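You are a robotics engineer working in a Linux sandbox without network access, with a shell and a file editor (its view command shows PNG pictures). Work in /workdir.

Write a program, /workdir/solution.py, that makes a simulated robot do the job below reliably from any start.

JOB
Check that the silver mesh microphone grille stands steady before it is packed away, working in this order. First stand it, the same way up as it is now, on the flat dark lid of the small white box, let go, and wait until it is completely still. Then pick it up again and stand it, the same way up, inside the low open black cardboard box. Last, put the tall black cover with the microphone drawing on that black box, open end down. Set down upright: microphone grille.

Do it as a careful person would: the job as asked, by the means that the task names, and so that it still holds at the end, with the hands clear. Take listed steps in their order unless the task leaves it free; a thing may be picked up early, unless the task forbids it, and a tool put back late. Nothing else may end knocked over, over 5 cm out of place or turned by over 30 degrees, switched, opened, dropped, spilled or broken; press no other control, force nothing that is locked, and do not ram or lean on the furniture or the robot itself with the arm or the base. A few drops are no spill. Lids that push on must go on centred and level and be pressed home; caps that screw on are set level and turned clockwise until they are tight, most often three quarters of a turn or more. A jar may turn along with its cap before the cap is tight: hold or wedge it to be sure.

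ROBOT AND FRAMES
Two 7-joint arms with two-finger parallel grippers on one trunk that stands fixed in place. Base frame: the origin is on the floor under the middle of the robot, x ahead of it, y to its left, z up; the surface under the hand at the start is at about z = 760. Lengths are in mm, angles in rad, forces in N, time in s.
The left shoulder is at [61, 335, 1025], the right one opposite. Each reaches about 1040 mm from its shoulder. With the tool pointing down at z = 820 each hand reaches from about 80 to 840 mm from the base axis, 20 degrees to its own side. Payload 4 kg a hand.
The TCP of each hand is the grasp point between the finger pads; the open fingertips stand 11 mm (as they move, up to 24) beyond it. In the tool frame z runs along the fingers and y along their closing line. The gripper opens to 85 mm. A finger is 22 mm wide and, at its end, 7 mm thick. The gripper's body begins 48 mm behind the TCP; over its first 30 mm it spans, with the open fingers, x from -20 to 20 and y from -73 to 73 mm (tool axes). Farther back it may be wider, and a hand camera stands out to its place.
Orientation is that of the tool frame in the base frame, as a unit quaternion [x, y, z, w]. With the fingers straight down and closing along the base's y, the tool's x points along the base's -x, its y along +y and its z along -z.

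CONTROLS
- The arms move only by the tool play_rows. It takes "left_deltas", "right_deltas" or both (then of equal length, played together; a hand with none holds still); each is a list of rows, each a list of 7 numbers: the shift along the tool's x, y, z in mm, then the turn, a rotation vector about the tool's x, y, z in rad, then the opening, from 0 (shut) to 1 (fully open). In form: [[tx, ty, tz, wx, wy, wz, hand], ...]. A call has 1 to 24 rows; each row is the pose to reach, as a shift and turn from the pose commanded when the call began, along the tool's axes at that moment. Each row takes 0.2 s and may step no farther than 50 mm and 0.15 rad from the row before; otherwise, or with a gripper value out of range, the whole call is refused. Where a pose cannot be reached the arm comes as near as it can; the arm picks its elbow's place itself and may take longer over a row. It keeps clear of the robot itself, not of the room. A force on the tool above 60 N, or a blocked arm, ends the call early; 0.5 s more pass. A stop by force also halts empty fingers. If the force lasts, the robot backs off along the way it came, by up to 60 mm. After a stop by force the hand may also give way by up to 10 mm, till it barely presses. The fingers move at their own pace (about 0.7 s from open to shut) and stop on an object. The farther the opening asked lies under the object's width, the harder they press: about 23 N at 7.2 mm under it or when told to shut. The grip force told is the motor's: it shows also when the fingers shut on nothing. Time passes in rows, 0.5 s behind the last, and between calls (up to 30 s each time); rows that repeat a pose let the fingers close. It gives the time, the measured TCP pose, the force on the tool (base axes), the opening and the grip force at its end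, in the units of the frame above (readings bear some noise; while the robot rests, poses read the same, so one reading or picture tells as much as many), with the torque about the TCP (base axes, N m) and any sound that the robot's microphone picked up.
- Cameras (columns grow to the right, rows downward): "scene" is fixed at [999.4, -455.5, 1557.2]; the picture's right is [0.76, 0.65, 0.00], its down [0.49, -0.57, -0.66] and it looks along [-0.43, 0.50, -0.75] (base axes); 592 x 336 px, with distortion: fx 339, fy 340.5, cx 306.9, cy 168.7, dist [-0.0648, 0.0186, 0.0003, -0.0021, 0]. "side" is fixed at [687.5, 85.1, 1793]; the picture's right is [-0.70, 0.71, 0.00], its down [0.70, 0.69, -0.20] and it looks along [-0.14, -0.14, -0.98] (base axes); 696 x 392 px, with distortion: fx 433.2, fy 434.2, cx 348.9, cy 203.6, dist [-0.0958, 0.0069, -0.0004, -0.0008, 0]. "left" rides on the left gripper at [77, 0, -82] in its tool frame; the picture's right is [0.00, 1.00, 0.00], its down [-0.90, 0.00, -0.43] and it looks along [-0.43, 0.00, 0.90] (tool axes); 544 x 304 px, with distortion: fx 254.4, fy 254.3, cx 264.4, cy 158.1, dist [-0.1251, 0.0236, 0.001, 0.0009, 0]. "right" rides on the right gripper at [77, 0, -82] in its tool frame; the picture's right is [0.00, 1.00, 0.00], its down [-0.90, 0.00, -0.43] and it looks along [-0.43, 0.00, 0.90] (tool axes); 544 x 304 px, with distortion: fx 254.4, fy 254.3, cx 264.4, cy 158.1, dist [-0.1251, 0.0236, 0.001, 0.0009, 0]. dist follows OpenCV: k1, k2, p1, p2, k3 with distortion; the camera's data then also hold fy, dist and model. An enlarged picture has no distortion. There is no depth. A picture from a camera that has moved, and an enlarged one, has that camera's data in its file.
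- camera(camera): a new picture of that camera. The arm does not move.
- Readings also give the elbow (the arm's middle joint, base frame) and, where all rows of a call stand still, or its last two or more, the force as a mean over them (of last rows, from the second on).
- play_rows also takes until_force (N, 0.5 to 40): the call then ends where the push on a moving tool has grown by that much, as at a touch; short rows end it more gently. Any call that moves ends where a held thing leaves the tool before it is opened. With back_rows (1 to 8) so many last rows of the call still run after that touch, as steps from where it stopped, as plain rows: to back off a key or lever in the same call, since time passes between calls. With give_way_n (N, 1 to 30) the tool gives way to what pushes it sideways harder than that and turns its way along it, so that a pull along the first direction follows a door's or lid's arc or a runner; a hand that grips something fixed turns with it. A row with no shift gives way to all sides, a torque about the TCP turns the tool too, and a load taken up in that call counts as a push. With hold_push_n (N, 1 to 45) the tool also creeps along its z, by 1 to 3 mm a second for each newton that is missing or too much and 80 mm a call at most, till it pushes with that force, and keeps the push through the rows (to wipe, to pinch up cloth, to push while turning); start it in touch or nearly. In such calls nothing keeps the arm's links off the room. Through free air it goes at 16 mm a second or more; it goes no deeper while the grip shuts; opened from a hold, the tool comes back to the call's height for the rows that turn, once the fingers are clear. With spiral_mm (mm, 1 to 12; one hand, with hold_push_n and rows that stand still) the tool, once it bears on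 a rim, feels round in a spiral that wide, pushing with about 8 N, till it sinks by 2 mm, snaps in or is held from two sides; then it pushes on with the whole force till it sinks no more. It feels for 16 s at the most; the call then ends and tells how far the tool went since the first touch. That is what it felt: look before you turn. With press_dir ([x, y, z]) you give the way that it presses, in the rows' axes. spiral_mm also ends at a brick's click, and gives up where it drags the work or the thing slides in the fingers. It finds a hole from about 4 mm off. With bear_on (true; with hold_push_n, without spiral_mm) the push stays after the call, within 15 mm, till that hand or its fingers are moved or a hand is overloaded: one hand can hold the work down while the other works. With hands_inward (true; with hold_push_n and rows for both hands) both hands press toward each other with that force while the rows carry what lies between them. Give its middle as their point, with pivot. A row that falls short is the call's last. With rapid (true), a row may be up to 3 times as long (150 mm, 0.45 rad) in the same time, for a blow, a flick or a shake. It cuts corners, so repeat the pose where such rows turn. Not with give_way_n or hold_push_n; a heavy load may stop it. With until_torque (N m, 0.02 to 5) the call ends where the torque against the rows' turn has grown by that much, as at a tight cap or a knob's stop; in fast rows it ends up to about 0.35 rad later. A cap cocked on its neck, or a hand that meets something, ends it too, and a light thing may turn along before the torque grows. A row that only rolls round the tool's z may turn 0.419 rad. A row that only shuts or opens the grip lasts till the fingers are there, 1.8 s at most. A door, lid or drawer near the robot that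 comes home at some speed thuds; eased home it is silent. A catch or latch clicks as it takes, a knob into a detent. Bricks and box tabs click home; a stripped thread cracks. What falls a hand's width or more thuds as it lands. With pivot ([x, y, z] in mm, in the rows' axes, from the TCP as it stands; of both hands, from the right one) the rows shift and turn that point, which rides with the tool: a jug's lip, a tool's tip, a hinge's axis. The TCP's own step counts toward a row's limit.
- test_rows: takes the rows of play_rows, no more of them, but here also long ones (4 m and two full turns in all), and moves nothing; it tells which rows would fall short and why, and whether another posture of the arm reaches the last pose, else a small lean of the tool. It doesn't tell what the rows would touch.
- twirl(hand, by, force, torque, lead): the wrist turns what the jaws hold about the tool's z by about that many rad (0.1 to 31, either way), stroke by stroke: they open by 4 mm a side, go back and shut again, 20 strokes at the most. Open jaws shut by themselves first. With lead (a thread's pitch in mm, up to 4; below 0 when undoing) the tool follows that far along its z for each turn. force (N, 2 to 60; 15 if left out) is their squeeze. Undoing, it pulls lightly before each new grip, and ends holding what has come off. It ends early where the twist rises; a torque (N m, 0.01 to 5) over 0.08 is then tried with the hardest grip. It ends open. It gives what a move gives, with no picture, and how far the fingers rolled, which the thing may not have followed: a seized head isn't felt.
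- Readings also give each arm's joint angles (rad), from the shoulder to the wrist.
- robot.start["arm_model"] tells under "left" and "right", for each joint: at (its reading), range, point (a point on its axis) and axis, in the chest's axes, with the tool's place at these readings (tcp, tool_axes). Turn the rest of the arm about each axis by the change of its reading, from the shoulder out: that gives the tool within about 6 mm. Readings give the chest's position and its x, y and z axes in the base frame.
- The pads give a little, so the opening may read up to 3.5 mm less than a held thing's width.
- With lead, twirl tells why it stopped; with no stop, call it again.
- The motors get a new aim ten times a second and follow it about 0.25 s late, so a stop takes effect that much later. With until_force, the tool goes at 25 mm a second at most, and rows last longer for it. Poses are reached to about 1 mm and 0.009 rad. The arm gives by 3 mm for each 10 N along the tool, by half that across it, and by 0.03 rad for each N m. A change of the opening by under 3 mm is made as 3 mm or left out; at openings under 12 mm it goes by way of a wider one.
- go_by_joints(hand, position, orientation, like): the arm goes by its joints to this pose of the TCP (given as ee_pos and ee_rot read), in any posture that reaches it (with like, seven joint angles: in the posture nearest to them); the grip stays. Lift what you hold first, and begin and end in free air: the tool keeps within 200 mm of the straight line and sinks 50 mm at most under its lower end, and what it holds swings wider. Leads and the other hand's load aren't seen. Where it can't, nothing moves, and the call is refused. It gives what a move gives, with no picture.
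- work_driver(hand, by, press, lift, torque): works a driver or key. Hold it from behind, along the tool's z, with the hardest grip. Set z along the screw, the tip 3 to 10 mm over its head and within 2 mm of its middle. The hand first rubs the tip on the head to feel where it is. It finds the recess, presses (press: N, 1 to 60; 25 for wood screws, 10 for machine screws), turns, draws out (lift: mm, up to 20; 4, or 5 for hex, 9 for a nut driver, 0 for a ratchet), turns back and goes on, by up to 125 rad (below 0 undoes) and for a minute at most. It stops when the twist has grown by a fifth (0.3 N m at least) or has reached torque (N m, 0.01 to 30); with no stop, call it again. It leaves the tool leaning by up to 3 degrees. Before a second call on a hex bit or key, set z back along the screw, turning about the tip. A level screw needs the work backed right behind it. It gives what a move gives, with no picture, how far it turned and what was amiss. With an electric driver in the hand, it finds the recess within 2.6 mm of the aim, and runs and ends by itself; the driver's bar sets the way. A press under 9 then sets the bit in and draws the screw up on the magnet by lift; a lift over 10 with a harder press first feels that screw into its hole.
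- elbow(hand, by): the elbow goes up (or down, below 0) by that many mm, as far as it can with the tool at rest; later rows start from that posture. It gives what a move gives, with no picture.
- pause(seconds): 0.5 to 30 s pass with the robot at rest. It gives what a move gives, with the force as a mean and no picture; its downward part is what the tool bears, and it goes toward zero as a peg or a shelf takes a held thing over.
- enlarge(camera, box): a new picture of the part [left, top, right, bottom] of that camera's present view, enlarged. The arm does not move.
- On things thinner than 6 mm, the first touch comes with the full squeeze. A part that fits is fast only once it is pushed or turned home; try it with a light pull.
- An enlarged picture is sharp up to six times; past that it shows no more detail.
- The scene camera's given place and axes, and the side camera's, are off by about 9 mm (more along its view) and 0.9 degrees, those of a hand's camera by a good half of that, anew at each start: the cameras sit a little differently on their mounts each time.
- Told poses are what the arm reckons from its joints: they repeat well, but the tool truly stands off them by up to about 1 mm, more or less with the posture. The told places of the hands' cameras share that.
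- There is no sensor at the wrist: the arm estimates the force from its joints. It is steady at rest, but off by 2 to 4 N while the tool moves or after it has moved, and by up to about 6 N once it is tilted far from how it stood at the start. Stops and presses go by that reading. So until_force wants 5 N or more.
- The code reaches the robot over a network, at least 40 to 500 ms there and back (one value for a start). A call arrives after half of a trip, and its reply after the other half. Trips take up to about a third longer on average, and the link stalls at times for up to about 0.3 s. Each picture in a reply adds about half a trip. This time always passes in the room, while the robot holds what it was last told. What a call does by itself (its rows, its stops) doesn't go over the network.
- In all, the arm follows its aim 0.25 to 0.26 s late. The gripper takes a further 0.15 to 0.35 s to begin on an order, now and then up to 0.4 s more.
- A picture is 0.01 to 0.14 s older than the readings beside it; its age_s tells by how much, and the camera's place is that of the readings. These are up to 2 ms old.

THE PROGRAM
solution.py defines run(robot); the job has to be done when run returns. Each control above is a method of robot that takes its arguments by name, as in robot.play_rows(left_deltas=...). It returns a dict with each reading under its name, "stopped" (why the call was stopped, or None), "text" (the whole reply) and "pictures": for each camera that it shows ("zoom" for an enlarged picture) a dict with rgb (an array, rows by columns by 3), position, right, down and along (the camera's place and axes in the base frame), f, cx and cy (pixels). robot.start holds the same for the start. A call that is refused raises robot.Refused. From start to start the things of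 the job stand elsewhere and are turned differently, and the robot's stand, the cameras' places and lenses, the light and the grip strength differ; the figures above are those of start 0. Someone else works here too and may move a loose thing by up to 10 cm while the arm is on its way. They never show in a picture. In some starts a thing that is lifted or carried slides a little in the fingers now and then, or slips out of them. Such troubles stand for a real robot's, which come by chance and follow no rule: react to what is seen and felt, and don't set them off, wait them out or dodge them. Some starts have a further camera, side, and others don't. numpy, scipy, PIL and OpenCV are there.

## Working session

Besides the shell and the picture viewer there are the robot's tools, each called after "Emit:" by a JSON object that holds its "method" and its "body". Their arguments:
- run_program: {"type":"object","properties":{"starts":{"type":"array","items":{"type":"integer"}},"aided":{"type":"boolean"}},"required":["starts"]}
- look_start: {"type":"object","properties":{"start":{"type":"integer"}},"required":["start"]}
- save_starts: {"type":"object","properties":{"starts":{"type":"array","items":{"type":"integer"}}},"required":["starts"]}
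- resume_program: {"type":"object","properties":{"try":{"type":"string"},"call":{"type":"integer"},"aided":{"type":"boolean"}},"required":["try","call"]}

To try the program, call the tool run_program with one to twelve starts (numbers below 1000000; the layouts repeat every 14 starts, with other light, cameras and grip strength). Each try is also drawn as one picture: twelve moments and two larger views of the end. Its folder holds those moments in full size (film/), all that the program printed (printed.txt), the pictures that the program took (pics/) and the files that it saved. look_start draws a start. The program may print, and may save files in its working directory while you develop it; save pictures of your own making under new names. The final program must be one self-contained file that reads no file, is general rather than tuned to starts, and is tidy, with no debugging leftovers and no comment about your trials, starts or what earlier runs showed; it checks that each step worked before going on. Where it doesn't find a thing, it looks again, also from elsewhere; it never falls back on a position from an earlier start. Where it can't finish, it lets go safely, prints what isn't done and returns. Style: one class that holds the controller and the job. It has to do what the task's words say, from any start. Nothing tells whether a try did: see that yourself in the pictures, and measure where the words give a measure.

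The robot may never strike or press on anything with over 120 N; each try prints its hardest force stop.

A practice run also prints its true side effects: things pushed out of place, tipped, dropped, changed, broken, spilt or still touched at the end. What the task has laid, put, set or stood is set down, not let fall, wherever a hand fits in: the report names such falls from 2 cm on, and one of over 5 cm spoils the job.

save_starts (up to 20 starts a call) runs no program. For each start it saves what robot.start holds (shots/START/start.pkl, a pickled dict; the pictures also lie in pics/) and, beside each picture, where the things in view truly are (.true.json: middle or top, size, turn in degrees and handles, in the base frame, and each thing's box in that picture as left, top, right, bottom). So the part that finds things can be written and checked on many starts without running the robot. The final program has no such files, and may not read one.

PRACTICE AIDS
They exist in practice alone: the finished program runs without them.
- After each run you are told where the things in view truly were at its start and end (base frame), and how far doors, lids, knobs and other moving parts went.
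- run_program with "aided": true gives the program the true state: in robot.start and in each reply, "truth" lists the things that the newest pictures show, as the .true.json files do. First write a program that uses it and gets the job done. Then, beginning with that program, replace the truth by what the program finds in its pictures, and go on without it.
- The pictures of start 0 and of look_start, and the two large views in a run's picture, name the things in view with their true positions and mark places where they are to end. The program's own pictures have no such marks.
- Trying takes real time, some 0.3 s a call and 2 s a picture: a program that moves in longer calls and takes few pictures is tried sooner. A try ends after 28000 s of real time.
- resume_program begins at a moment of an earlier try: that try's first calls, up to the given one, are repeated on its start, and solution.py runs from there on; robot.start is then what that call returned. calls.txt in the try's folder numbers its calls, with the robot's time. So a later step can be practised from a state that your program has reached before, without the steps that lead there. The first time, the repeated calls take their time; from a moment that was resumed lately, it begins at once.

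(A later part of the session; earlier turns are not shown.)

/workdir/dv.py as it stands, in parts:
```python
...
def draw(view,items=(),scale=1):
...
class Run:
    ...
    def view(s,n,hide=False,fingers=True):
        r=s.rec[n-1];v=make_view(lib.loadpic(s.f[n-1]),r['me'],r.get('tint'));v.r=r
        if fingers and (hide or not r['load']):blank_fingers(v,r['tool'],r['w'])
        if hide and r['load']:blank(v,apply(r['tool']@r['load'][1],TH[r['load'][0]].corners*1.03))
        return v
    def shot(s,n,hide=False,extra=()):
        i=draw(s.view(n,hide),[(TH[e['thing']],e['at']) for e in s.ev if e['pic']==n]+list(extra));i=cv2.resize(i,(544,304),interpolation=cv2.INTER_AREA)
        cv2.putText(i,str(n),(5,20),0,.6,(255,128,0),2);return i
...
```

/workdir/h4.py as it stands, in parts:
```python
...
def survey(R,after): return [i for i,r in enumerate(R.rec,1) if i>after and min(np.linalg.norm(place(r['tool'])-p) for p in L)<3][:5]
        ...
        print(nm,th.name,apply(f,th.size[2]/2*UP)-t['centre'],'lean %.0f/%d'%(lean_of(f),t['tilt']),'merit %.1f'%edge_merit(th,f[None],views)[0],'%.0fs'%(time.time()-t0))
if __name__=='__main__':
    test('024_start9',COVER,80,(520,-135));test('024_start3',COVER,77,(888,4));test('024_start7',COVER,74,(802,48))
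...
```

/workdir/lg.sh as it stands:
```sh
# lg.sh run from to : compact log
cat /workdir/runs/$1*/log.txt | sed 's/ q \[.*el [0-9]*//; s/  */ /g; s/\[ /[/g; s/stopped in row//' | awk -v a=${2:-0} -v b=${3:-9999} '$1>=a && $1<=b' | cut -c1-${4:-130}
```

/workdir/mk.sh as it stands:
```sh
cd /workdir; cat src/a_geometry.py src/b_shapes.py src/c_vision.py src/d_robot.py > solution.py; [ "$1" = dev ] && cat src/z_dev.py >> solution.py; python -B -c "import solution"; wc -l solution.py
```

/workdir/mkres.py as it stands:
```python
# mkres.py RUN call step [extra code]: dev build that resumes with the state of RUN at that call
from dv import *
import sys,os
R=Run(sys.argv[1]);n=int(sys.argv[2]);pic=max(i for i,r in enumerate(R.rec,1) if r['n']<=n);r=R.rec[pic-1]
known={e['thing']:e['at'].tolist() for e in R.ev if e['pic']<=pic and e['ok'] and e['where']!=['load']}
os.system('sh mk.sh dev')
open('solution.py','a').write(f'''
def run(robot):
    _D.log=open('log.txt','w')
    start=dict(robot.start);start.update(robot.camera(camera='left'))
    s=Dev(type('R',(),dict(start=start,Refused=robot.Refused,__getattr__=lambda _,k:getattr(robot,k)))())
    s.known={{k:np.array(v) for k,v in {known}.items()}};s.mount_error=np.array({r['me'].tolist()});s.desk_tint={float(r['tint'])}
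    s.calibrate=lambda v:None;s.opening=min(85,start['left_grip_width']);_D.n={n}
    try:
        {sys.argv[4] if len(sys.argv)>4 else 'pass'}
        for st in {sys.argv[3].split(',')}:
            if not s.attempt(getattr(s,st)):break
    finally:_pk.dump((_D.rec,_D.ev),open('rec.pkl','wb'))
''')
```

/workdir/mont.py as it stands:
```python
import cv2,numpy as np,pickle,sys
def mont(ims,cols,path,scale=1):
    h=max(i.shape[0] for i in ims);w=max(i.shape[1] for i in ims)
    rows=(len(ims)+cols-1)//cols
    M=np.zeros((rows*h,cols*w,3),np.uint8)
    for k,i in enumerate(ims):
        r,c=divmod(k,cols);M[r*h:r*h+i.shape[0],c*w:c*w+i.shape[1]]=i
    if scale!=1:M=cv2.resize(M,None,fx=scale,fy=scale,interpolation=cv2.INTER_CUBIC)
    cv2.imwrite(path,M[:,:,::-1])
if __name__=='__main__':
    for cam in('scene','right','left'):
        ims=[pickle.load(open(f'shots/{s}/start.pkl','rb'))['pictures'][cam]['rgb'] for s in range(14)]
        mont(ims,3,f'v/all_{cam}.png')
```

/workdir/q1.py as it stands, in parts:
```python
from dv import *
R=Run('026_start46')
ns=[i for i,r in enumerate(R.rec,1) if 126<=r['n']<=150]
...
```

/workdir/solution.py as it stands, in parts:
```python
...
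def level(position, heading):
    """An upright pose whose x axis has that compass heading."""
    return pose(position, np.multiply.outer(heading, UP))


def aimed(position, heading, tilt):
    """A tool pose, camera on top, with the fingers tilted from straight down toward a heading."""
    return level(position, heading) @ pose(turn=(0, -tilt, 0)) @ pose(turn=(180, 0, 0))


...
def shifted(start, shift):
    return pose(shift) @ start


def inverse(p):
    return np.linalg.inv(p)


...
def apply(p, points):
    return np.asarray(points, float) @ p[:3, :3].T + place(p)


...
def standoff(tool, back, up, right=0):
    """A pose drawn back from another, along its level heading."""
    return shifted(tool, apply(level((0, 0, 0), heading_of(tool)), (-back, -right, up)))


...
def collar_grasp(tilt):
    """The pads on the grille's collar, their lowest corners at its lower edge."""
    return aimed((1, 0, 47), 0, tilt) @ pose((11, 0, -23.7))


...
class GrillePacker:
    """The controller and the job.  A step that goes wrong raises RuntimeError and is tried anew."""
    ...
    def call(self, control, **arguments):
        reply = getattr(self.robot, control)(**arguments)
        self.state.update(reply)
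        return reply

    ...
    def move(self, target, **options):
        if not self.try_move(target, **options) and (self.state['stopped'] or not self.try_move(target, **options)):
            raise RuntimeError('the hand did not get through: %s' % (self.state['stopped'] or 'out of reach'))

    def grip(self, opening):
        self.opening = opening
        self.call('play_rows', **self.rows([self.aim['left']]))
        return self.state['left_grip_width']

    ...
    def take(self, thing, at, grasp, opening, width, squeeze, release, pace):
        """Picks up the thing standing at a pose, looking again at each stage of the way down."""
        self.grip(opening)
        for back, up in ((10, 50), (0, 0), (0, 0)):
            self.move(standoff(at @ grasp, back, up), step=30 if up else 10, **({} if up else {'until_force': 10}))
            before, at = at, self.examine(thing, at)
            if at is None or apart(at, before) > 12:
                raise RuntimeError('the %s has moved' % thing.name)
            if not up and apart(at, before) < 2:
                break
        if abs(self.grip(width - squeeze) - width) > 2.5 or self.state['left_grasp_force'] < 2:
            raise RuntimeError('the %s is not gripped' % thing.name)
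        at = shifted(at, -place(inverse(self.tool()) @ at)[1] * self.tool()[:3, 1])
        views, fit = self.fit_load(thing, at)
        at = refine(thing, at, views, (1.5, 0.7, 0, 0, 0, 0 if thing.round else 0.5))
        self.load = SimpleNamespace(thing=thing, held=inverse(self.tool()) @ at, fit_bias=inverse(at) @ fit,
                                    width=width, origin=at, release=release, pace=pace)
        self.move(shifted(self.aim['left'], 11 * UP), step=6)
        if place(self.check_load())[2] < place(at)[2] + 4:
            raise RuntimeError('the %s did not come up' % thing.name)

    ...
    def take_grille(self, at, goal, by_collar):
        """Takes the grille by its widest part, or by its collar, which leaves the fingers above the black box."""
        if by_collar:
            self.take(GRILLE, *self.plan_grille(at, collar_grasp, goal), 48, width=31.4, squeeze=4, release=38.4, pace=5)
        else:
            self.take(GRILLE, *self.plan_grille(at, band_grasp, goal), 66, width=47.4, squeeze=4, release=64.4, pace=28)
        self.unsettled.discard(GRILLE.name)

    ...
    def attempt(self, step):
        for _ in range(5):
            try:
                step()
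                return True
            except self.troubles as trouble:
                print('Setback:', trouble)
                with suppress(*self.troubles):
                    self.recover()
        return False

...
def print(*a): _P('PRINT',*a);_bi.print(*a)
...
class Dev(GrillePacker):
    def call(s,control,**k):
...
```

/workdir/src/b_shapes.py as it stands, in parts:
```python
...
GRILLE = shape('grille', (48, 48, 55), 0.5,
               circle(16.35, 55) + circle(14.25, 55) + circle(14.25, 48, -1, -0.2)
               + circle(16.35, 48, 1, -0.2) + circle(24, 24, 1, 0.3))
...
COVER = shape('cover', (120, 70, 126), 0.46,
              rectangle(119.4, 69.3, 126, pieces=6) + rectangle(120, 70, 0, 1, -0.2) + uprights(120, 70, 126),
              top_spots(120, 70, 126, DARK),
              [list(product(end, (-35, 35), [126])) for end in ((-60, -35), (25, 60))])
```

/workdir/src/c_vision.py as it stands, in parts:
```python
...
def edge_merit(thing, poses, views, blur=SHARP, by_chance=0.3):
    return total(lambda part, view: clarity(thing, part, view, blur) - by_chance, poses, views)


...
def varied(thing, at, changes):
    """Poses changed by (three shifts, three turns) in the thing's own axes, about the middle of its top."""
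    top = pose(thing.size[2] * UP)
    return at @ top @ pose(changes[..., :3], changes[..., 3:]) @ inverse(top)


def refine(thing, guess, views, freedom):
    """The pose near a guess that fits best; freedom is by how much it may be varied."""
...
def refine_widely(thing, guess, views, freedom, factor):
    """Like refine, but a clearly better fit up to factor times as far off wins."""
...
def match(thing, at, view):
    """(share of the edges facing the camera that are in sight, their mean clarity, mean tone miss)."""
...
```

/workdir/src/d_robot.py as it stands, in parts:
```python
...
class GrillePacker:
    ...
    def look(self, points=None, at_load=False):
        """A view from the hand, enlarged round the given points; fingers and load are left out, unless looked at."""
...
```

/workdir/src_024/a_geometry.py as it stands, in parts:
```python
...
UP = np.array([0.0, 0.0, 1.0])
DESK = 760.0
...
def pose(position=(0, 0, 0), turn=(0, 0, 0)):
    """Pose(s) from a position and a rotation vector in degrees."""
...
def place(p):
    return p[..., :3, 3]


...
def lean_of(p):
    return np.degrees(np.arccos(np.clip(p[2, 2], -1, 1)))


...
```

```bash
cd /workdir; ls runs/026_start42; sed -n 90,96p runs/026_start42/calls.txt | cut -c1-150; python mkres.py 026_start42 93 stand_in_box; sed -i 's/for _ in range(5):\n            try/XX/' solution.py; python - <<'E'
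s=open('/workdir/solution.py').read()
s=s.replace("        for _ in range(5):\n            try:","        for _ in range(1):\n            try:")
open('/workdir/solution.py','w').write(s)
E
```

```text
calls.txt
film
film.png
log.txt
pics
printed.txt
rec.pkl
solution.py
90 160.7 s enlarge
91 163.9 s pause
92 164.1 s camera
93 164.4 s enlarge
94 166.0 s play_rows
95 167.5 s play_rows
96 167.6 s camera
1050 solution.py
```

Emit:
{"method": "resume_program", "body": {"try": "026_start42", "call": 93, "aided": true}}

```text
start 42: the program ran to its end; ended at 196 s after 24 calls; force stops 0; side effects: none; picture: runs/027_start42/film.png
truly, at the start (base frame, mm): microphone grille middle [462.0, 9.0, 787.0], turned -81.0 degrees; cable box lid middle [868.0, -88.0, 807.0], turned -112.0 degrees; microphone box top [893.0, 5.0, 764.0], turned -115.0 degrees; microphone box lid middle [480.0, -93.0, 823.0], turned -113.0 degrees; microphone box middle [893.0, 5.0, 785.0], turned -115.0 degrees; music keyboard cord middle [621.0, -87.0, 768.0]; earphone case lid middle [430.0, 450.0, 779.0], turned to -0.0 degrees (shut 0.0, open 120.0); earphone case middle [430.0, 450.0, 766.0], turned -90.0 degrees; top c piano key middle [662.0, 46.0, 783.0], turned to -0.0 degrees (shut 0.0, open 4.0); high b piano key middle [671.0, 63.0, 783.0], turned to -0.0 degrees (shut 0.0, open 4.0); high a piano key middle [681.0, 83.0, 783.0], turned to -0.0 degrees (shut 0.0, open 4.0); high g piano key middle [693.0, 100.0, 783.0], turned to -0.0 degrees (shut 0.0, open 4.0); mouse pad middle [653.0, 334.0, 761.0], turned -118.0 degrees; high f piano key middle [709.0, 114.0, 783.0], turned to -0.0 degrees (shut 0.0, open 4.0); high a sharp piano key middle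 [697.0, 58.0, 787.0], turned to -0.0 degrees (shut 0.0, open 4.0); high e piano key middle [720.0, 129.0, 783.0], turned to -0.0 degrees (shut 0.0, open 4.0)
truly, at the end (base frame, mm): microphone grille middle [877.0, 8.0, 793.0], turned -25.0 degrees; cable box lid middle [868.0, -88.0, 807.0], turned -112.0 degrees; microphone box top [893.0, 5.0, 764.0], turned -115.0 degrees; microphone box lid middle [480.0, -93.0, 823.0], turned -113.0 degrees; microphone box middle [893.0, 5.0, 785.0], turned -115.0 degrees; remote mute button middle [947.0, 70.0, 921.0], slid to -0.0 (shut 0.0, open 1.0); remote control middle [949.0, 74.0, 915.0], turned -116.0 degrees; rack power switch middle [919.0, 121.0, 837.0], turned to 11.0 degrees (shut -11.0, open 11.0); cable box middle [868.0, -88.0, 783.0], turned -112.0 degrees; wooden palm rest middle [773.0, 31.0, 770.0], turned -124.0 degrees; jack adapter middle [891.0, 151.0, 807.0], turned -115.0 degrees; high f sharp piano key middle [722.0, 91.0, 787.0], turned to -0.0 degrees (shut 0.0, open 4.0); high d sharp piano key middle [746.0, 124.0, 787.0], turned to -0.0 degrees (shut 0.0, open 4.0); high g sharp piano key middle [710.0, 75.0, 787.0], turned to -0.0 degrees (shut 0.0, open 4.0); high c sharp piano key middle [758.0, 141.0, 787.0], turned to -0.0 degrees (shut 0.0, open 4.0); high a sharp piano key middle [697.0, 58.0, 787.0], turned to -0.0 degrees (shut 0.0, open 4.0)
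truly, parts that move: earphone case lid turns from 0 (shut) to 120 (open) degrees: -0 at the start, -0 to -0 on the way, -0 at the end; top c piano key turns from 0 (shut) to 4 (open) degrees: -0 at the start, -0 to -0 on the way, -0 at the end; high b piano key turns from 0 (shut) to 4 (open) degrees: -0 at the start, -0 to -0 on the way, -0 at the end; high a piano key turns from 0 (shut) to 4 (open) degrees: -0 at the start, -0 to -0 on the way, -0 at the end; high g piano key turns from 0 (shut) to 4 (open) degrees: -0 at the start, -0 to -0 on the way, -0 at the end; high f piano key turns from 0 (shut) to 4 (open) degrees: -0 at the start, -0 to -0 on the way, -0 at the end; high a sharp piano key turns from 0 (shut) to 4 (open) degrees: -0 at the start, -0 to -0 on the way, -0 at the end; high e piano key turns from 0 (shut) to 4 (open) degrees: -0 at the start, -0 to -0 on the way, -0 at the end
Setback: the hand did not get through: stopped in row 18 (left hand): the held thing left the tool; the commanded pose is now the measured one
```

```bash
cd /workdir && cat > tst1.sh <<'E'
# tst1.sh RUN call depth : resume stand_in_box with a deeper collar grasp, one attempt
python mkres.py $1 $2 stand_in_box >/dev/null
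python - <<P
s=open('/workdir/solution.py').read()
s=s.replace("        for _ in range(5):\n            try:","        for _ in range(1):\n            try:")
s=s.replace("aimed((1, 0, 47), 0, tilt)","aimed((1, 0, $3), 0, tilt)")
s=s.replace("48, width=31.4, squeeze=4, release=38.4, pace=5","50, width=$4, squeeze=$4-27.4, release=$5, pace=5")
s=s.replace("- width) > 2.5 or","- width) > 4.5 or")
open('/workdir/solution.py','w').write(s)
P
E
sh tst1.sh 026_start42 93 42 35 41; grep -n "width=3" solution.py
```

```text
831:            self.take(GRILLE, *self.plan_grille(at, collar_grasp, goal), 50, width=35, squeeze=35-27.4, release=41, pace=5)
```

Emit:
{"method": "resume_program", "body": {"try": "026_start42", "call": 93, "aided": true}}

```text
start 42: the program ran to its end; ended at 207 s after 35 calls; force stops 0; side effects: none; picture: runs/028_start42/film.png
truly, at the start (base frame, mm): microphone grille middle [462.0, 9.0, 787.0], turned -81.0 degrees; cable box lid middle [868.0, -88.0, 807.0], turned -112.0 degrees; microphone box top [893.0, 5.0, 764.0], turned -115.0 degrees; microphone box lid middle [480.0, -93.0, 823.0], turned -113.0 degrees; microphone box middle [893.0, 5.0, 785.0], turned -115.0 degrees; music keyboard cord middle [621.0, -87.0, 768.0]; earphone case lid middle [430.0, 450.0, 779.0], turned to -0.0 degrees (shut 0.0, open 120.0); earphone case middle [430.0, 450.0, 766.0], turned -90.0 degrees; top c piano key middle [662.0, 46.0, 783.0], turned to -0.0 degrees (shut 0.0, open 4.0); high b piano key middle [671.0, 63.0, 783.0], turned to -0.0 degrees (shut 0.0, open 4.0); high a piano key middle [681.0, 83.0, 783.0], turned to -0.0 degrees (shut 0.0, open 4.0); high g piano key middle [693.0, 100.0, 783.0],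 turned to -0.0 degrees (shut 0.0, open 4.0); mouse pad middle [653.0, 334.0, 761.0], turned -118.0 degrees; high f piano key middle [709.0, 114.0, 783.0], turned to -0.0 degrees (shut 0.0, open 4.0); high a sharp piano key middle [697.0, 58.0, 787.0], turned to -0.0 degrees (shut 0.0, open 4.0); high e piano key middle [720.0, 129.0, 783.0], turned to -0.0 degrees (shut 0.0, open 4.0)
truly, at the end (base frame, mm): microphone grille middle [880.0, 13.0, 791.0], turned -27.0 degrees; cable box lid middle [868.0, -88.0, 807.0], turned -112.0 degrees; microphone box top [893.0, 5.0, 764.0], turned -115.0 degrees; microphone box lid middle [480.0, -93.0, 823.0], turned -113.0 degrees; microphone box middle [893.0, 5.0, 785.0], turned -115.0 degrees; remote mute button middle [947.0, 70.0, 921.0], slid to -0.0 (shut 0.0, open 1.0); remote control middle [949.0, 74.0, 915.0], turned -116.0 degrees; wooden palm rest middle [773.0, 31.0, 770.0], turned -124.0 degrees; rack power switch middle [919.0, 121.0, 837.0], turned to 11.0 degrees (shut -11.0, open 11.0); high f sharp piano key middle [722.0, 91.0, 787.0], turned to -0.0 degrees (shut 0.0, open 4.0); high g sharp piano key middle [710.0, 75.0, 787.0], turned to -0.0 degrees (shut 0.0, open 4.0); high d sharp piano key middle [746.0, 124.0, 787.0], turned to -0.0 degrees (shut 0.0, open 4.0); high a sharp piano key middle [697.0, 58.0, 787.0], turned to -0.0 degrees (shut 0.0, open 4.0); high c sharp piano key middle [758.0, 141.0, 787.0], turned to -0.0 degrees (shut 0.0, open 4.0); jack adapter middle [891.0, 151.0, 807.0], turned -115.0 degrees; high f piano key middle [709.0, 114.0, 783.0], turned to -0.0 degrees (shut 0.0, open 4.0)
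truly, parts that move: earphone case lid turns from 0 (shut) to 120 (open) degrees: -0 at the start, -0 to -0 on the way, -0 at the end; top c piano key turns from 0 (shut) to 4 (open) degrees: -0 at the start, -0 to -0 on the way, -0 at the end; high b piano key turns from 0 (shut) to 4 (open) degrees: -0 at the start, -0 to -0 on the way, -0 at the end; high a piano key turns from 0 (shut) to 4 (open) degrees: -0 at the start, -0 to -0 on the way, -0 at the end; high g piano key turns from 0 (shut) to 4 (open) degrees: -0 at the start, -0 to -0 on the way, -0 at the end; high f piano key turns from 0 (shut) to 4 (open) degrees: -0 at the start, -0 to -0 on the way, -0 at the end; high a sharp piano key turns from 0 (shut) to 4 (open) degrees: -0 at the start, -0 to -0 on the way, -0 at the end; high e piano key turns from 0 (shut) to 4 (open) degrees: -0 at the start, -0 to -0 on the way, -0 at the end
```

```bash
cd /workdir && sh lg.sh 028_start42 100 140 170
```

```text
101 173.5 see grille pic 4 [864.8 -86.1 812.3] err [-1.2 0.9 1.8 0. 0. 0. ] m 1.00 0.69 0.00
102 177.0 play [813.6 -62.8 956.2] az -24 t 55 F [0.4, -1.5, -0.6] w 49.9 0.1 
103 178.1 play [843.8 -78.4 927.7] az -25 t 55 F [-1.9, -0.8, -0.1] w 49.9 0.0 
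104 178.1 see grille pic 5 [865.1 -86.6 812.3] err [-0.9 0.4 1.8 0. 0. 0. ] m 1.00 0.66 0.00
105 181.7 play [854.4 -82.2 876.4] az -25 t 55 F [-1.7, -0.5, 1.5] w 49.9 0.1 
106 181.7 see grille pic 6 [864.9 -86.6 812.3] err [-1.1 0.4 1.8 0. 0. 0. ] m 1.00 0.71 0.00
107 184.1 play [854.5 -82. 880.3] az -25 t 55 F [-2.1, -0.6, 2.7] w 30.7 20.7 
109 185.9 play [853.8 -81.5 886.6] az -25 t 55 F [-0.3, -0.4, -1.0] w 30.7 19.4 
110 185.9 load grille pic 8 [864.1 -87.3 818.5] err [-1.8 0.6 0. 0. 0.3 1. ] shift [0. -0. 0.] [0. 0. 0.]
111 185.9 see black box pic 9 [893.3 6.2 760. ] err [0.3 1.2 0. -0.3 0. 0. ] m 0.29 0.77 0.00
112 191.7 play [869. 19. 888.7] az -24 t 55 F [-1.3, -2.3, -0.3] w 30.7 20.0 
113 191.7 load grille pic 10 [879.4 13. 820.6] err [-0.5 0. 1.1 0. 0.2 1. ] shift [-0. 0. 0.] [0. 0. 0.]
114 194.8 play [869. 18.9 843.5] az -24 t 55 F [0.0, -0.9, 0.0] w 30.7 20.3 
115 194.8 load grille pic 11 [879.8 12.7 775.5] err [-1.3 0.8 1. 0. 0.3 1. ] shift [0. 0. 0.] [0. 0. 0.]
116 197.7 play [869.2 18.3 833.1] az -25 t 56 F [-0.9, -1.3, 2.9] w 30.7 19.7 STOP  8 (left hand): the force on the tool changed by as much as was asked; the c 
117 197.7 load grille pic 12 [880.3 12. 765.2] err [0.1 0.2 0.7 0. 0.5 1. ] shift [0. 0. 0.] [0. 0. 0.]
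118 199.5 play [869.3 18.5 833.1] az -25 t 55 F [-1.3, -1.5, 0.6] w 40.8 0.2 
119 201.0 play [869.1 18.3 857.7] az -25 t 55 F [-0.7, -0.8, -1.3] w 40.8 0.0 
120 202.5 play [869.1 18.3 857.8] az -25 t 55 F [-0.6, -0.8, -1.5] w 85.2 0.0 
121 203.8 play [868.4 18.6 938.7] az -25 t 55 F [0.0, -1.8, 1.2] w 85.2 0.0 
122 205.2 play [800.3 43.5 940.7] az -22 t 55 F [0.1, -1.4, 0.1] w 85.2 0.0 
124 205.2 see black box pic 14 [892.8 6.5 760. ] err [-0.2 1.5 0. 0. 0. 0. ] m 1.00 0.68 0.00
127 205.2 see grille pic 17 [878.8 13.8 765.2] err [-1.2 0.8 1.7 0. 0. 0. ] m 1.00 0.77 0.00
```

```bash
cd /workdir; cat > tst2.sh <<'E'
# tst2.sh u : from 026_start42 call 111, let the grille go at u mm right of the box's middle line
sh mk.sh >/dev/null
cat >> solution.py <<P
def run(robot):
    start=dict(robot.start);start.update(robot.camera(camera='left'))
    s=GrillePacker(type('R',(),dict(start=start,Refused=robot.Refused,__getattr__=lambda _,k:getattr(robot,k)))())
    s.opening=27.4
    box=level((893,5,760),-25);g=np.array([865,-87,0.]);goal=apply(box,(-15,0,0))*(1,1,0)
    u0=-apply(inverse(box),g)[1]
    s.move(shifted(s.aim['left'],(goal-g)*(1-$1/u0)),step=10)
    s.grip(40);s.call('pause',seconds=3);s.move(standoff(s.aim['left'],40,60));s.grip(85)
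    r=s.call('camera',camera='left')
    for t in r['truth']:
        if t['name']=='microphone grille':print('u',$1,apply(inverse(box),t['centre']).round(),t['tilt'])
P
E
sh tst2.sh 8
```

```text
(no output)
```

Emit:
{"method": "resume_program", "body": {"try": "026_start42", "call": 111, "aided": true}}

```text
start 42: the program ran to its end; ended at 195 s after 7 calls; force stops 0; side effects: none; picture: runs/029_start42/film.png
truly, at the start (base frame, mm): microphone grille middle [462.0, 9.0, 787.0], turned -81.0 degrees; cable box lid middle [868.0, -88.0, 807.0], turned -112.0 degrees; microphone box top [893.0, 5.0, 764.0], turned -115.0 degrees; microphone box lid middle [480.0, -93.0, 823.0], turned -113.0 degrees; microphone box middle [893.0, 5.0, 785.0], turned -115.0 degrees; music keyboard cord middle [621.0, -87.0, 768.0]; earphone case lid middle [430.0, 450.0, 779.0], turned to -0.0 degrees (shut 0.0, open 120.0); earphone case middle [430.0, 450.0, 766.0], turned -90.0 degrees; top c piano key middle [662.0, 46.0, 783.0], turned to -0.0 degrees (shut 0.0, open 4.0); high b piano key middle [671.0, 63.0, 783.0], turned to -0.0 degrees (shut 0.0, open 4.0); high a piano key middle [681.0, 83.0, 783.0], turned to -0.0 degrees (shut 0.0, open 4.0); high g piano key middle [693.0, 100.0, 783.0], turned to -0.0 degrees (shut 0.0, open 4.0); mouse pad middle [653.0, 334.0, 761.0], turned -118.0 degrees; high f piano key middle [709.0, 114.0, 783.0], turned to -0.0 degrees (shut 0.0, open 4.0); high a sharp piano key middle [697.0, 58.0, 787.0], turned to -0.0 degrees (shut 0.0, open 4.0); high e piano key middle [720.0, 129.0, 783.0], turned to -0.0 degrees (shut 0.0, open 4.0)
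truly, at the end (base frame, mm): microphone grille middle [877.0, 8.0, 793.0], turned -25.0 degrees; cable box lid middle [868.0, -88.0, 807.0], turned -112.0 degrees; microphone box top [893.0, 5.0, 764.0], turned -115.0 degrees; microphone box lid middle [480.0, -93.0, 823.0], turned -113.0 degrees; microphone box middle [893.0, 5.0, 785.0], turned -115.0 degrees; remote mute button middle [947.0, 70.0, 921.0], slid to -0.0 (shut 0.0, open 1.0); remote control middle [949.0, 74.0, 915.0], turned -116.0 degrees; rack power switch middle [919.0, 121.0, 837.0], turned to 11.0 degrees (shut -11.0, open 11.0); wooden palm rest middle [773.0, 31.0, 770.0], turned -124.0 degrees; jack adapter middle [891.0, 151.0, 807.0], turned -115.0 degrees; high f sharp piano key middle [722.0, 91.0, 787.0], turned to -0.0 degrees (shut 0.0, open 4.0); high d sharp piano key middle [746.0, 124.0, 787.0], turned to -0.0 degrees (shut 0.0, open 4.0); high g sharp piano key middle [710.0, 75.0, 787.0], turned to -0.0 degrees (shut 0.0, open 4.0); cable box middle [868.0, -88.0, 783.0], turned -112.0 degrees; high c sharp piano key middle [758.0, 141.0, 787.0], turned to -0.0 degrees (shut 0.0, open 4.0); high a sharp piano key middle [697.0, 58.0, 787.0], turned to -0.0 degrees (shut 0.0, open 4.0)
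truly, parts that move: earphone case lid turns from 0 (shut) to 120 (open) degrees: -0 at the start, -0 to -0 on the way, -0 at the end; top c piano key turns from 0 (shut) to 4 (open) degrees: -0 at the start, -0 to -0 on the way, -0 at the end; high b piano key turns from 0 (shut) to 4 (open) degrees: -0 at the start, -0 to -0 on the way, -0 at the end; high a piano key turns from 0 (shut) to 4 (open) degrees: -0 at the start, -0 to -0 on the way, -0 at the end; high g piano key turns from 0 (shut) to 4 (open) degrees: -0 at the start, -0 to -0 on the way, -0 at the end; high f piano key turns from 0 (shut) to 4 (open) degrees: -0 at the start, -0 to -0 on the way, -0 at the end; high a sharp piano key turns from 0 (shut) to 4 (open) degrees: -0 at the start, -0 to -0 on the way, -0 at the end; high e piano key turns from 0 (shut) to 4 (open) degrees: -0 at the start, -0 to -0 on the way, -0 at the end
u 8 [-16.  -4.  33.] 15
```

```bash
cd /workdir && sh tst2.sh 17
```

```text
(no output)
```

Emit:
{"method": "resume_program", "body": {"try": "026_start42", "call": 111, "aided": true}}

```text
start 42: the program crashed; ended at 187 s after 2 calls; force stops 0; side effects: none; picture: runs/030_start42/film.png
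truly, at the start (base frame, mm): microphone grille middle [462.0, 9.0, 787.0], turned -81.0 degrees; cable box lid middle [868.0, -88.0, 807.0], turned -112.0 degrees; microphone box top [893.0, 5.0, 764.0], turned -115.0 degrees; microphone box lid middle [480.0, -93.0, 823.0], turned -113.0 degrees; microphone box middle [893.0, 5.0, 785.0], turned -115.0 degrees; music keyboard cord middle [621.0, -87.0, 768.0]; earphone case lid middle [430.0, 450.0, 779.0], turned to -0.0 degrees (shut 0.0, open 120.0); earphone case middle [430.0, 450.0, 766.0], turned -90.0 degrees; top c piano key middle [662.0, 46.0, 783.0], turned to -0.0 degrees (shut 0.0, open 4.0); high b piano key middle [671.0, 63.0, 783.0], turned to -0.0 degrees (shut 0.0, open 4.0); high a piano key middle [681.0, 83.0, 783.0], turned to -0.0 degrees (shut 0.0, open 4.0); high g piano key middle [693.0, 100.0, 783.0], turned to -0.0 degrees (shut 0.0, open 4.0); mouse pad middle [653.0, 334.0, 761.0], turned -118.0 degrees; high f piano key middle [709.0, 114.0, 783.0], turned to -0.0 degrees (shut 0.0, open 4.0); high a sharp piano key middle [697.0, 58.0, 787.0], turned to -0.0 degrees (shut 0.0, open 4.0); high e piano key middle [720.0, 129.0, 783.0], turned to -0.0 degrees (shut 0.0, open 4.0)
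truly, at the end (base frame, mm): microphone grille middle [869.0, -46.0, 838.0], turned -25.0 degrees; cable box lid middle [868.0, -88.0, 807.0], turned -112.0 degrees; microphone box top [893.0, 5.0, 764.0], turned -115.0 degrees; microphone box lid middle [480.0, -93.0, 823.0], turned -113.0 degrees; microphone box middle [893.0, 5.0, 785.0], turned -115.0 degrees; cable box middle [868.0, -88.0, 783.0], turned -112.0 degrees; remote mute button middle [947.0, 70.0, 921.0], slid to -0.0 (shut 0.0, open 1.0); remote control middle [949.0, 74.0, 915.0], turned -116.0 degrees; wooden palm rest middle [773.0, 31.0, 770.0], turned -124.0 degrees; rack power switch middle [919.0, 121.0, 837.0], turned to 11.0 degrees (shut -11.0, open 11.0); jack adapter middle [891.0, 151.0, 807.0], turned -115.0 degrees; high g sharp piano key middle [710.0, 75.0, 787.0], turned to -0.0 degrees (shut 0.0, open 4.0); high f sharp piano key middle [722.0, 91.0, 787.0], turned to -0.0 degrees (shut 0.0, open 4.0); high a sharp piano key middle [697.0, 58.0, 787.0], turned to -0.0 degrees (shut 0.0, open 4.0); high d sharp piano key middle [746.0, 124.0, 787.0], turned to -0.0 degrees (shut 0.0, open 4.0); high c sharp piano key middle [758.0, 141.0, 787.0], turned to -0.0 degrees (shut 0.0, open 4.0)
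truly, parts that move: earphone case lid turns from 0 (shut) to 120 (open) degrees: -0 at the start, -0 to -0 on the way, -0 at the end; top c piano key turns from 0 (shut) to 4 (open) degrees: -0 at the start, -0 to -0 on the way, -0 at the end; high b piano key turns from 0 (shut) to 4 (open) degrees: -0 at the start, -0 to -0 on the way, -0 at the end; high a piano key turns from 0 (shut) to 4 (open) degrees: -0 at the start, -0 to -0 on the way, -0 at the end; high g piano key turns from 0 (shut) to 4 (open) degrees: -0 at the start, -0 to -0 on the way, -0 at the end; high f piano key turns from 0 (shut) to 4 (open) degrees: -0 at the start, -0 to -0 on the way, -0 at the end; high a sharp piano key turns from 0 (shut) to 4 (open) degrees: -0 at the start, -0 to -0 on the way, -0 at the end; high e piano key turns from 0 (shut) to 4 (open) degrees: -0 at the start, -0 to -0 on the way, -0 at the end
Traceback (most recent call last):
  File "solution.py", line 1012, in run
    s.move(shifted(s.aim['left'],(goal-g)*(1-17/u0)),step=10)
    ~~~~~~^^^^^^^^^^^^^^^^^^^^^^^^^^^^^^^^^^^^^^^^^^^^^^^^^^^
  File "solution.py", line 547, in move
    raise RuntimeError('the hand did not get through: %s' % (self.state['stopped'] or 'out of reach'))
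RuntimeError: the hand did not get through: stopped in row 7 (left hand): the held thing left the tool; the commanded pose is now the measured one
```

```bash
cd /workdir && sh tst2.sh 24
```

```text
(no output)
```

Emit:
{"method": "resume_program", "body": {"try": "026_start42", "call": 111, "aided": true}}

```text
start 42: the program ran to its end; ended at 195 s after 7 calls; force stops 0; side effects: none; picture: runs/031_start42/film.png
truly, at the start (base frame, mm): microphone grille middle [462.0, 9.0, 787.0], turned -81.0 degrees; cable box lid middle [868.0, -88.0, 807.0], turned -112.0 degrees; microphone box top [893.0, 5.0, 764.0], turned -115.0 degrees; microphone box lid middle [480.0, -93.0, 823.0], turned -113.0 degrees; microphone box middle [893.0, 5.0, 785.0], turned -115.0 degrees; music keyboard cord middle [621.0, -87.0, 768.0]; earphone case lid middle [430.0, 450.0, 779.0], turned to -0.0 degrees (shut 0.0, open 120.0); earphone case middle [430.0, 450.0, 766.0], turned -90.0 degrees; top c piano key middle [662.0, 46.0, 783.0], turned to -0.0 degrees (shut 0.0, open 4.0); high b piano key middle [671.0, 63.0, 783.0], turned to -0.0 degrees (shut 0.0, open 4.0); high a piano key middle [681.0, 83.0, 783.0], turned to -0.0 degrees (shut 0.0, open 4.0); high g piano key middle [693.0, 100.0, 783.0], turned to -0.0 degrees (shut 0.0, open 4.0); mouse pad middle [653.0, 334.0, 761.0], turned -118.0 degrees; high f piano key middle [709.0, 114.0, 783.0], turned to -0.0 degrees (shut 0.0, open 4.0); high a sharp piano key middle [697.0, 58.0, 787.0], turned to -0.0 degrees (shut 0.0, open 4.0); high e piano key middle [720.0, 129.0, 783.0], turned to -0.0 degrees (shut 0.0, open 4.0)
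truly, at the end (base frame, mm): microphone grille middle [883.0, 11.0, 793.0], turned -23.0 degrees; cable box lid middle [868.0, -88.0, 807.0], turned -112.0 degrees; microphone box top [893.0, 5.0, 764.0], turned -115.0 degrees; microphone box lid middle [480.0, -93.0, 823.0], turned -113.0 degrees; microphone box middle [893.0, 5.0, 785.0], turned -115.0 degrees; remote mute button middle [947.0, 70.0, 921.0], slid to -0.0 (shut 0.0, open 1.0); remote control middle [949.0, 74.0, 915.0], turned -116.0 degrees; rack power switch middle [919.0, 121.0, 837.0], turned to 11.0 degrees (shut -11.0, open 11.0); wooden palm rest middle [773.0, 31.0, 770.0], turned -124.0 degrees; cable box middle [868.0, -88.0, 783.0], turned -112.0 degrees; jack adapter middle [891.0, 151.0, 807.0], turned -115.0 degrees; high f sharp piano key middle [722.0, 91.0, 787.0], turned to -0.0 degrees (shut 0.0, open 4.0); high g sharp piano key middle [710.0, 75.0, 787.0], turned to -0.0 degrees (shut 0.0, open 4.0); high a sharp piano key middle [697.0, 58.0, 787.0], turned to -0.0 degrees (shut 0.0, open 4.0); high d sharp piano key middle [746.0, 124.0, 787.0], turned to -0.0 degrees (shut 0.0, open 4.0); high c sharp piano key middle [758.0, 141.0, 787.0], turned to -0.0 degrees (shut 0.0, open 4.0)
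truly, parts that move: earphone case lid turns from 0 (shut) to 120 (open) degrees: -0 at the start, -0 to -0 on the way, -0 at the end; top c piano key turns from 0 (shut) to 4 (open) degrees: -0 at the start, -0 to -0 on the way, -0 at the end; high b piano key turns from 0 (shut) to 4 (open) degrees: -0 at the start, -0 to -0 on the way, -0 at the end; high a piano key turns from 0 (shut) to 4 (open) degrees: -0 at the start, -0 to -0 on the way, -0 at the end; high g piano key turns from 0 (shut) to 4 (open) degrees: -0 at the start, -0 to -0 on the way, -0 at the end; high f piano key turns from 0 (shut) to 4 (open) degrees: -0 at the start, -0 to -0 on the way, -0 at the end; high a sharp piano key turns from 0 (shut) to 4 (open) degrees: -0 at the start, -0 to -0 on the way, -0 at the end; high e piano key turns from 0 (shut) to 4 (open) degrees: -0 at the start, -0 to -0 on the way, -0 at the end
u 24 [-12.   1.  33.] 32
```

```bash
cd /workdir && sh tst2.sh 31
```

```text
(no output)
```

Emit:
{"method": "resume_program", "body": {"try": "026_start42", "call": 111, "aided": true}}

```text
start 42: the program ran to its end; ended at 195 s after 7 calls; force stops 0; side effects: none; picture: runs/032_start42/film.png
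truly, at the start (base frame, mm): microphone grille middle [462.0, 9.0, 787.0], turned -81.0 degrees; cable box lid middle [868.0, -88.0, 807.0], turned -112.0 degrees; microphone box top [893.0, 5.0, 764.0], turned -115.0 degrees; microphone box lid middle [480.0, -93.0, 823.0], turned -113.0 degrees; microphone box middle [893.0, 5.0, 785.0], turned -115.0 degrees; music keyboard cord middle [621.0, -87.0, 768.0]; earphone case lid middle [430.0, 450.0, 779.0], turned to -0.0 degrees (shut 0.0, open 120.0); earphone case middle [430.0, 450.0, 766.0], turned -90.0 degrees; top c piano key middle [662.0, 46.0, 783.0], turned to -0.0 degrees (shut 0.0, open 4.0); high b piano key middle [671.0, 63.0, 783.0], turned to -0.0 degrees (shut 0.0, open 4.0); high a piano key middle [681.0, 83.0, 783.0], turned to -0.0 degrees (shut 0.0, open 4.0); high g piano key middle [693.0, 100.0, 783.0], turned to -0.0 degrees (shut 0.0, open 4.0); mouse pad middle [653.0, 334.0, 761.0], turned -118.0 degrees; high f piano key middle [709.0, 114.0, 783.0], turned to -0.0 degrees (shut 0.0, open 4.0); high a sharp piano key middle [697.0, 58.0, 787.0], turned to -0.0 degrees (shut 0.0, open 4.0); high e piano key middle [720.0, 129.0, 783.0], turned to -0.0 degrees (shut 0.0, open 4.0)
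truly, at the end (base frame, mm): microphone grille middle [874.0, -23.0, 837.0], turned -26.0 degrees; cable box lid middle [868.0, -88.0, 807.0], turned -112.0 degrees; microphone box top [893.0, 5.0, 764.0], turned -115.0 degrees; microphone box lid middle [480.0, -93.0, 823.0], turned -113.0 degrees; microphone box middle [893.0, 5.0, 785.0], turned -115.0 degrees; remote mute button middle [947.0, 70.0, 921.0], slid to -0.0 (shut 0.0, open 1.0); remote control middle [949.0, 74.0, 915.0], turned -116.0 degrees; rack power switch middle [919.0, 121.0, 837.0], turned to 11.0 degrees (shut -11.0, open 11.0); wooden palm rest middle [773.0, 31.0, 770.0], turned -124.0 degrees; cable box middle [868.0, -88.0, 783.0], turned -112.0 degrees; jack adapter middle [891.0, 151.0, 807.0], turned -115.0 degrees; high f sharp piano key middle [722.0, 91.0, 787.0], turned to -0.0 degrees (shut 0.0, open 4.0); high g sharp piano key middle [710.0, 75.0, 787.0], turned to -0.0 degrees (shut 0.0, open 4.0); high a sharp piano key middle [697.0, 58.0, 787.0], turned to -0.0 degrees (shut 0.0, open 4.0); high d sharp piano key middle [746.0, 124.0, 787.0], turned to -0.0 degrees (shut 0.0, open 4.0); high c sharp piano key middle [758.0, 141.0, 787.0], turned to -0.0 degrees (shut 0.0, open 4.0)
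truly, parts that move: earphone case lid turns from 0 (shut) to 120 (open) degrees: -0 at the start, -0 to -0 on the way, -0 at the end; top c piano key turns from 0 (shut) to 4 (open) degrees: -0 at the start, -0 to -0 on the way, -0 at the end; high b piano key turns from 0 (shut) to 4 (open) degrees: -0 at the start, -0 to -0 on the way, -0 at the end; high a piano key turns from 0 (shut) to 4 (open) degrees: -0 at the start, -0 to -0 on the way, -0 at the end; high g piano key turns from 0 (shut) to 4 (open) degrees: -0 at the start, -0 to -0 on the way, -0 at the end; high f piano key turns from 0 (shut) to 4 (open) degrees: -0 at the start, -0 to -0 on the way, -0 at the end; high a sharp piano key turns from 0 (shut) to 4 (open) degrees: -0 at the start, -0 to -0 on the way, -0 at the end; high e piano key turns from 0 (shut) to 4 (open) degrees: -0 at the start, -0 to -0 on the way, -0 at the end
u 31 [ -5. -33.  77.] 5
```

```bash
cd /workdir; cat > h8.py <<'E'
from dv import *
import os
for d in sorted(glob.glob('runs/02[0-6]*')):
    if not os.path.exists(d+'/rec.pkl'):continue
    R=Run(d.split('/')[-1]);out=[]
    had=False
    for n,r in enumerate(R.rec,1):
        t=r['T'].get('microphone grille')
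        if t and not r['load'] and t['tilt']>2:out.append(n);last=t
    if out:print(d,out[:14],last['centre'],last['tilt'])
E
python h8.py; cat h7.py; ls runs/031_start42/pics
```

```text
runs/020_start40 [45, 46, 47, 48, 49, 50, 51, 52, 53, 54, 55, 56, 57, 58] [878.0, 20.0, 838.0] 17
runs/022_start40 [1, 2, 3, 4, 5, 6, 7, 8, 9, 10, 11, 12, 13, 14] [878.0, 19.0, 838.0] 18
runs/024_start1 [53, 54, 55, 56, 57, 58, 59, 60, 61, 62, 63, 64, 65, 66] [884.0, -41.0, 815.0] 117
runs/024_start10 [53, 54, 55, 56, 57, 58, 59, 60, 61, 62, 63, 64, 65, 66] [884.0, -41.0, 815.0] 117
runs/026_start42 [52, 53, 54, 55, 56, 57, 58, 59, 60, 61, 62, 63, 64, 65] [881.0, 12.0, 793.0] 32
from dv import *
from h4 import survey
for nm,after,lost,h in (('025_start12',66,(800,96),-25),('024_start3',77,(888,4),-25),('024_start5',77,(888,4),-25),('024_start7',74,(802,48),-25),('024_start9',80,(490,-135),-115),('025_start6',66,(890,-46),-25)):
    R=Run(nm);look=survey(R,after);views=[R.view(i) for i in look];t=R.rec[look[-1]-1]['T']['microphone box lid']
    for d in (0,20,-25):
        f=fallen_cover(level((lost[0]+d,lost[1]-d,785),h+d/4),views);print(nm,apply(f,63*UP)-t['centre'],'%.0f/%d'%(lean_of(f),t['tilt']),edge_merit(COVER,f[None],views),end='; ')
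    print()
136_zoom.json
136_zoom.png
137_left.json
137_left.png
144_left.json
144_left.png
```

```bash
cd /workdir && cat h4.py | head -20; cat > h9.py <<'E'
from dv import *
import os,sys
from h4 import survey
def fallen(thing, near, views, bc=0.45):
    random = np.random.default_rng(0)
    fineness = 0.5 if thing.round else 1
    poses = varied(thing, near, random.normal(size=(100000, 6)) * (25, 25, 25, 16, 16, 0))
    for blur, kept in ((6, 800), (4, 400), (3, 100), (2, 40)):
        blur*=fineness
        lowest = (poses[:, 2, :3] @ thing.corners.T).min(1) + place(poses)[:, 2]
        poses = poses[(lowest > DESK - 18) & (lowest < DESK + 60) & (poses[:, 2, 2] > 0.78)]
        best = poses[np.argsort(-edge_merit(thing, poses, views, blur,bc))[:kept]]
        changes = random.normal(size=(8000 // kept, 6)) * blur * (1, 1, 1, 2, 2, 0)
        poses = varied(thing, best[:, None], changes).reshape(-1, 4, 4)
    return refine(thing, best[0], views, (1, 1, 1, 2,2,0))
if __name__=='__main__':
  for nm,after,lost,near in (('026_start42',55,(877,-3),(52,54)),('020_start40',45,(878,15),(45,47))):
    R=Run(nm);look=survey(R,after);print(look);t=R.rec[look[-1]-1]['T']['microphone grille']
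    for name,views in (('survey',[R.view(i) for i in look]),('near',[R.view(near[1])]),('both',[R.view(i) for i in list(look)+[near[1]]])):
        for d in (0,20,-25):
            t0=time.time();f=fallen(GRILLE,level((lost[0]+d,lost[1]-d,785),0),views);print(nm,name,apply(f,27.5*UP)-t['centre'],'%.0f/%d'%(lean_of(f),t['tilt']),edge_merit(GRILLE,f[None],views,.5,.45),'%.0fs'%(time.time()-t0))
E
python h9.py
```

```text
from dv import *
import sys
def fallen_pose(thing,near,views,seed=0):
    random=np.random.default_rng(seed)
    count,coarse=(100000,1.8) if thing.round else (100000,7)
    spread=np.array([45,45,25,7,7,0] if thing.round else [55,55,25,6,14,16])
    poses=varied(thing,near,random.normal(size=(count,6))*spread)
    for blur,k in zip(coarse*np.array([1,.65,.45,.3]),(400,200,100,40)):
        low=(poses[:,2,:3]@thing.edges[:,0].T).min(1)+poses[:,2,3] if not thing.round else poses[:,2,3]
        poses=poses[(low>DESK-8)&(low<DESK+60)]
        sc=edge_merit(thing,poses,views,blur,.5 if thing.round else .3)+tone_merit(thing,poses,views)
        best=poses[np.argsort(-sc)[:k]]
        poses=varied(thing,best[:,None],random.normal(size=(8000//k,6))*(spread>0)*np.r_[[blur]*3,[4*blur/coarse]*3]).reshape(-1,4,4)
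    return refine(thing,best[0],views,(spread>0)*np.r_[[coarse/3]*3,[1.5]*3])
L=((420,150,1090),(380,20,1080),(370,130,1070),(640,-130,1020),(600,40,1040))
def survey(R,after): return [i for i,r in enumerate(R.rec,1) if i>after and min(np.linalg.norm(place(r['tool'])-p) for p in L)<3][:5]
def test(nm,th,after,lost=None):
    R=Run(nm);look=survey(R,after)
    if len(look)<5:return print(nm,'no survey')
    t=R.rec[look[-1]-1]['T'][NAMES[th.name]];views=[R.view(i) for i in look]
[58, 59, 60, 61, 62]
026_start42 survey [-1.66  1.54  1.01] 33/32 [21.52] 6s
026_start42 survey [-1.9   1.53  1.3 ] 33/32 [21.25] 6s
026_start42 survey [-1.91  1.62  1.27] 32/32 [21.21] 6s
026_start42 near [-4.02  0.2   8.06] 35/32 [9.84] 1s
026_start42 near [-1.44  1.02  1.38] 33/32 [10.59] 1s
026_start42 near [-2.16  0.86  2.62] 34/32 [10.48] 1s
026_start42 both [-0.98  1.06  0.86] 32/32 [29.13] 7s
026_start42 both [-1.05  1.02  0.92] 33/32 [29.07] 7s
026_start42 both [-0.65  1.46  1.13] 32/32 [29.44] 7s
[51, 52, 53, 54, 55]
020_start40 survey [ 1.87  2.04 -2.08] 12/17 [20.65] 6s
020_start40 survey [ 1.89  2.01 -2.05] 12/17 [20.46] 6s
020_start40 survey [ 1.17  2.13 -1.76] 12/17 [20.56] 5s
020_start40 near [ 0.77  0.48 -4.28] 16/17 [10.04] 1s
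020_start40 near [ 0.7   0.41 -4.28] 17/17 [9.66] 1s
020_start40 near [ 2.06 -0.13 -4.95] 18/17 [9.3] 1s
020_start40 both [ 0.84 -1.35 -0.28] 18/17 [26.63] 7s
020_start40 both [-0.58  1.58 -0.81] 14/17 [26.32] 7s
020_start40 both [-0.62  1.32 -0.71] 14/17 [26.1] 8s
```

```bash
cd /workdir && cat > h10.py <<'E'
from dv import *
R=Run('026_start46')
r=R.rec[62];g=r['tool']@r['load'][1];t=r['T']['microphone box lid'];print(t)
ims=[]
for n in (63,66):
  v=R.view(n);r=R.rec[n-1];g=r['tool']@r['load'][1]
  for fac in ((3,1,3,1,4,1),(12,1,12,1,12,1)):
    f=refine_widely(COVER,g,[v],np.array([1.5,.7,1.5,0,2,.5]),fac)
    print(n,fac,apply(f,63*UP)-t['centre'],lean_of(f),match(COVER,f,v),edge_merit(COVER,f[None],[v]))
    ims.append(cv2.resize(draw(v,[(COVER,f)]),(544,304)))
v=R.view(63);r=R.rec[62]
tp=level(t['centre'],-24)@pose(turn=(0,56,0))@pose((0,0,-63));f=refine(COVER,tp,[v],(1.5,1.5,1.5,0,1,1));print('true',match(COVER,f,v),edge_merit(COVER,f[None],[v]),place(inverse(f)@r['tool']),place(inverse(R.rec[62]['load'][1])))
ims.append(cv2.resize(draw(v,[(COVER,f)]),(544,304)));ims.append(R.shot(60))
mont(ims,3,'v/a.png')
E
python h10.py
```

```text
{'name': 'microphone box lid', 'centre': [710.0, -165.0, 881.0], 'size': [71.0, 122.0, 126.0], 'yaw': 63.0, 'tilt': 56, 'foot_top_z': [795.0, 968.0]}
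63 (3, 1, 3, 1, 4, 1) [ 23.38 -13.22  48.49] 32.29759830164168 (np.float64(0.7741935483870968), np.float32(0.50488293), np.float64(0.8039722866482205)) [4.92]
63 (12, 1, 12, 1, 12, 1) [-12.92   1.99  38.12] 59.37753010893854 (np.float64(0.7741935483870968), np.float32(0.56634796), np.float64(0.01516693962944878)) [6.39]
66 (3, 1, 3, 1, 4, 1) [ 32.23 -13.96  45.91] 37.637657571168674 (np.float64(0.7741935483870968), np.float32(0.55531067), np.float64(0.8964981714884439)) [6.13]
66 (12, 1, 12, 1, 12, 1) [-6.37  2.27 11.1 ] 54.44533197324976 (np.float64(0.7741935483870968), np.float32(0.63851494), np.float64(0.0)) [8.12]
true (np.float64(0.7741935483870968), np.float32(0.7377427), np.float64(0.0)) [10.51] [-61.1   -0.6  131.78] [-38.69   0.02 112.  ]
```

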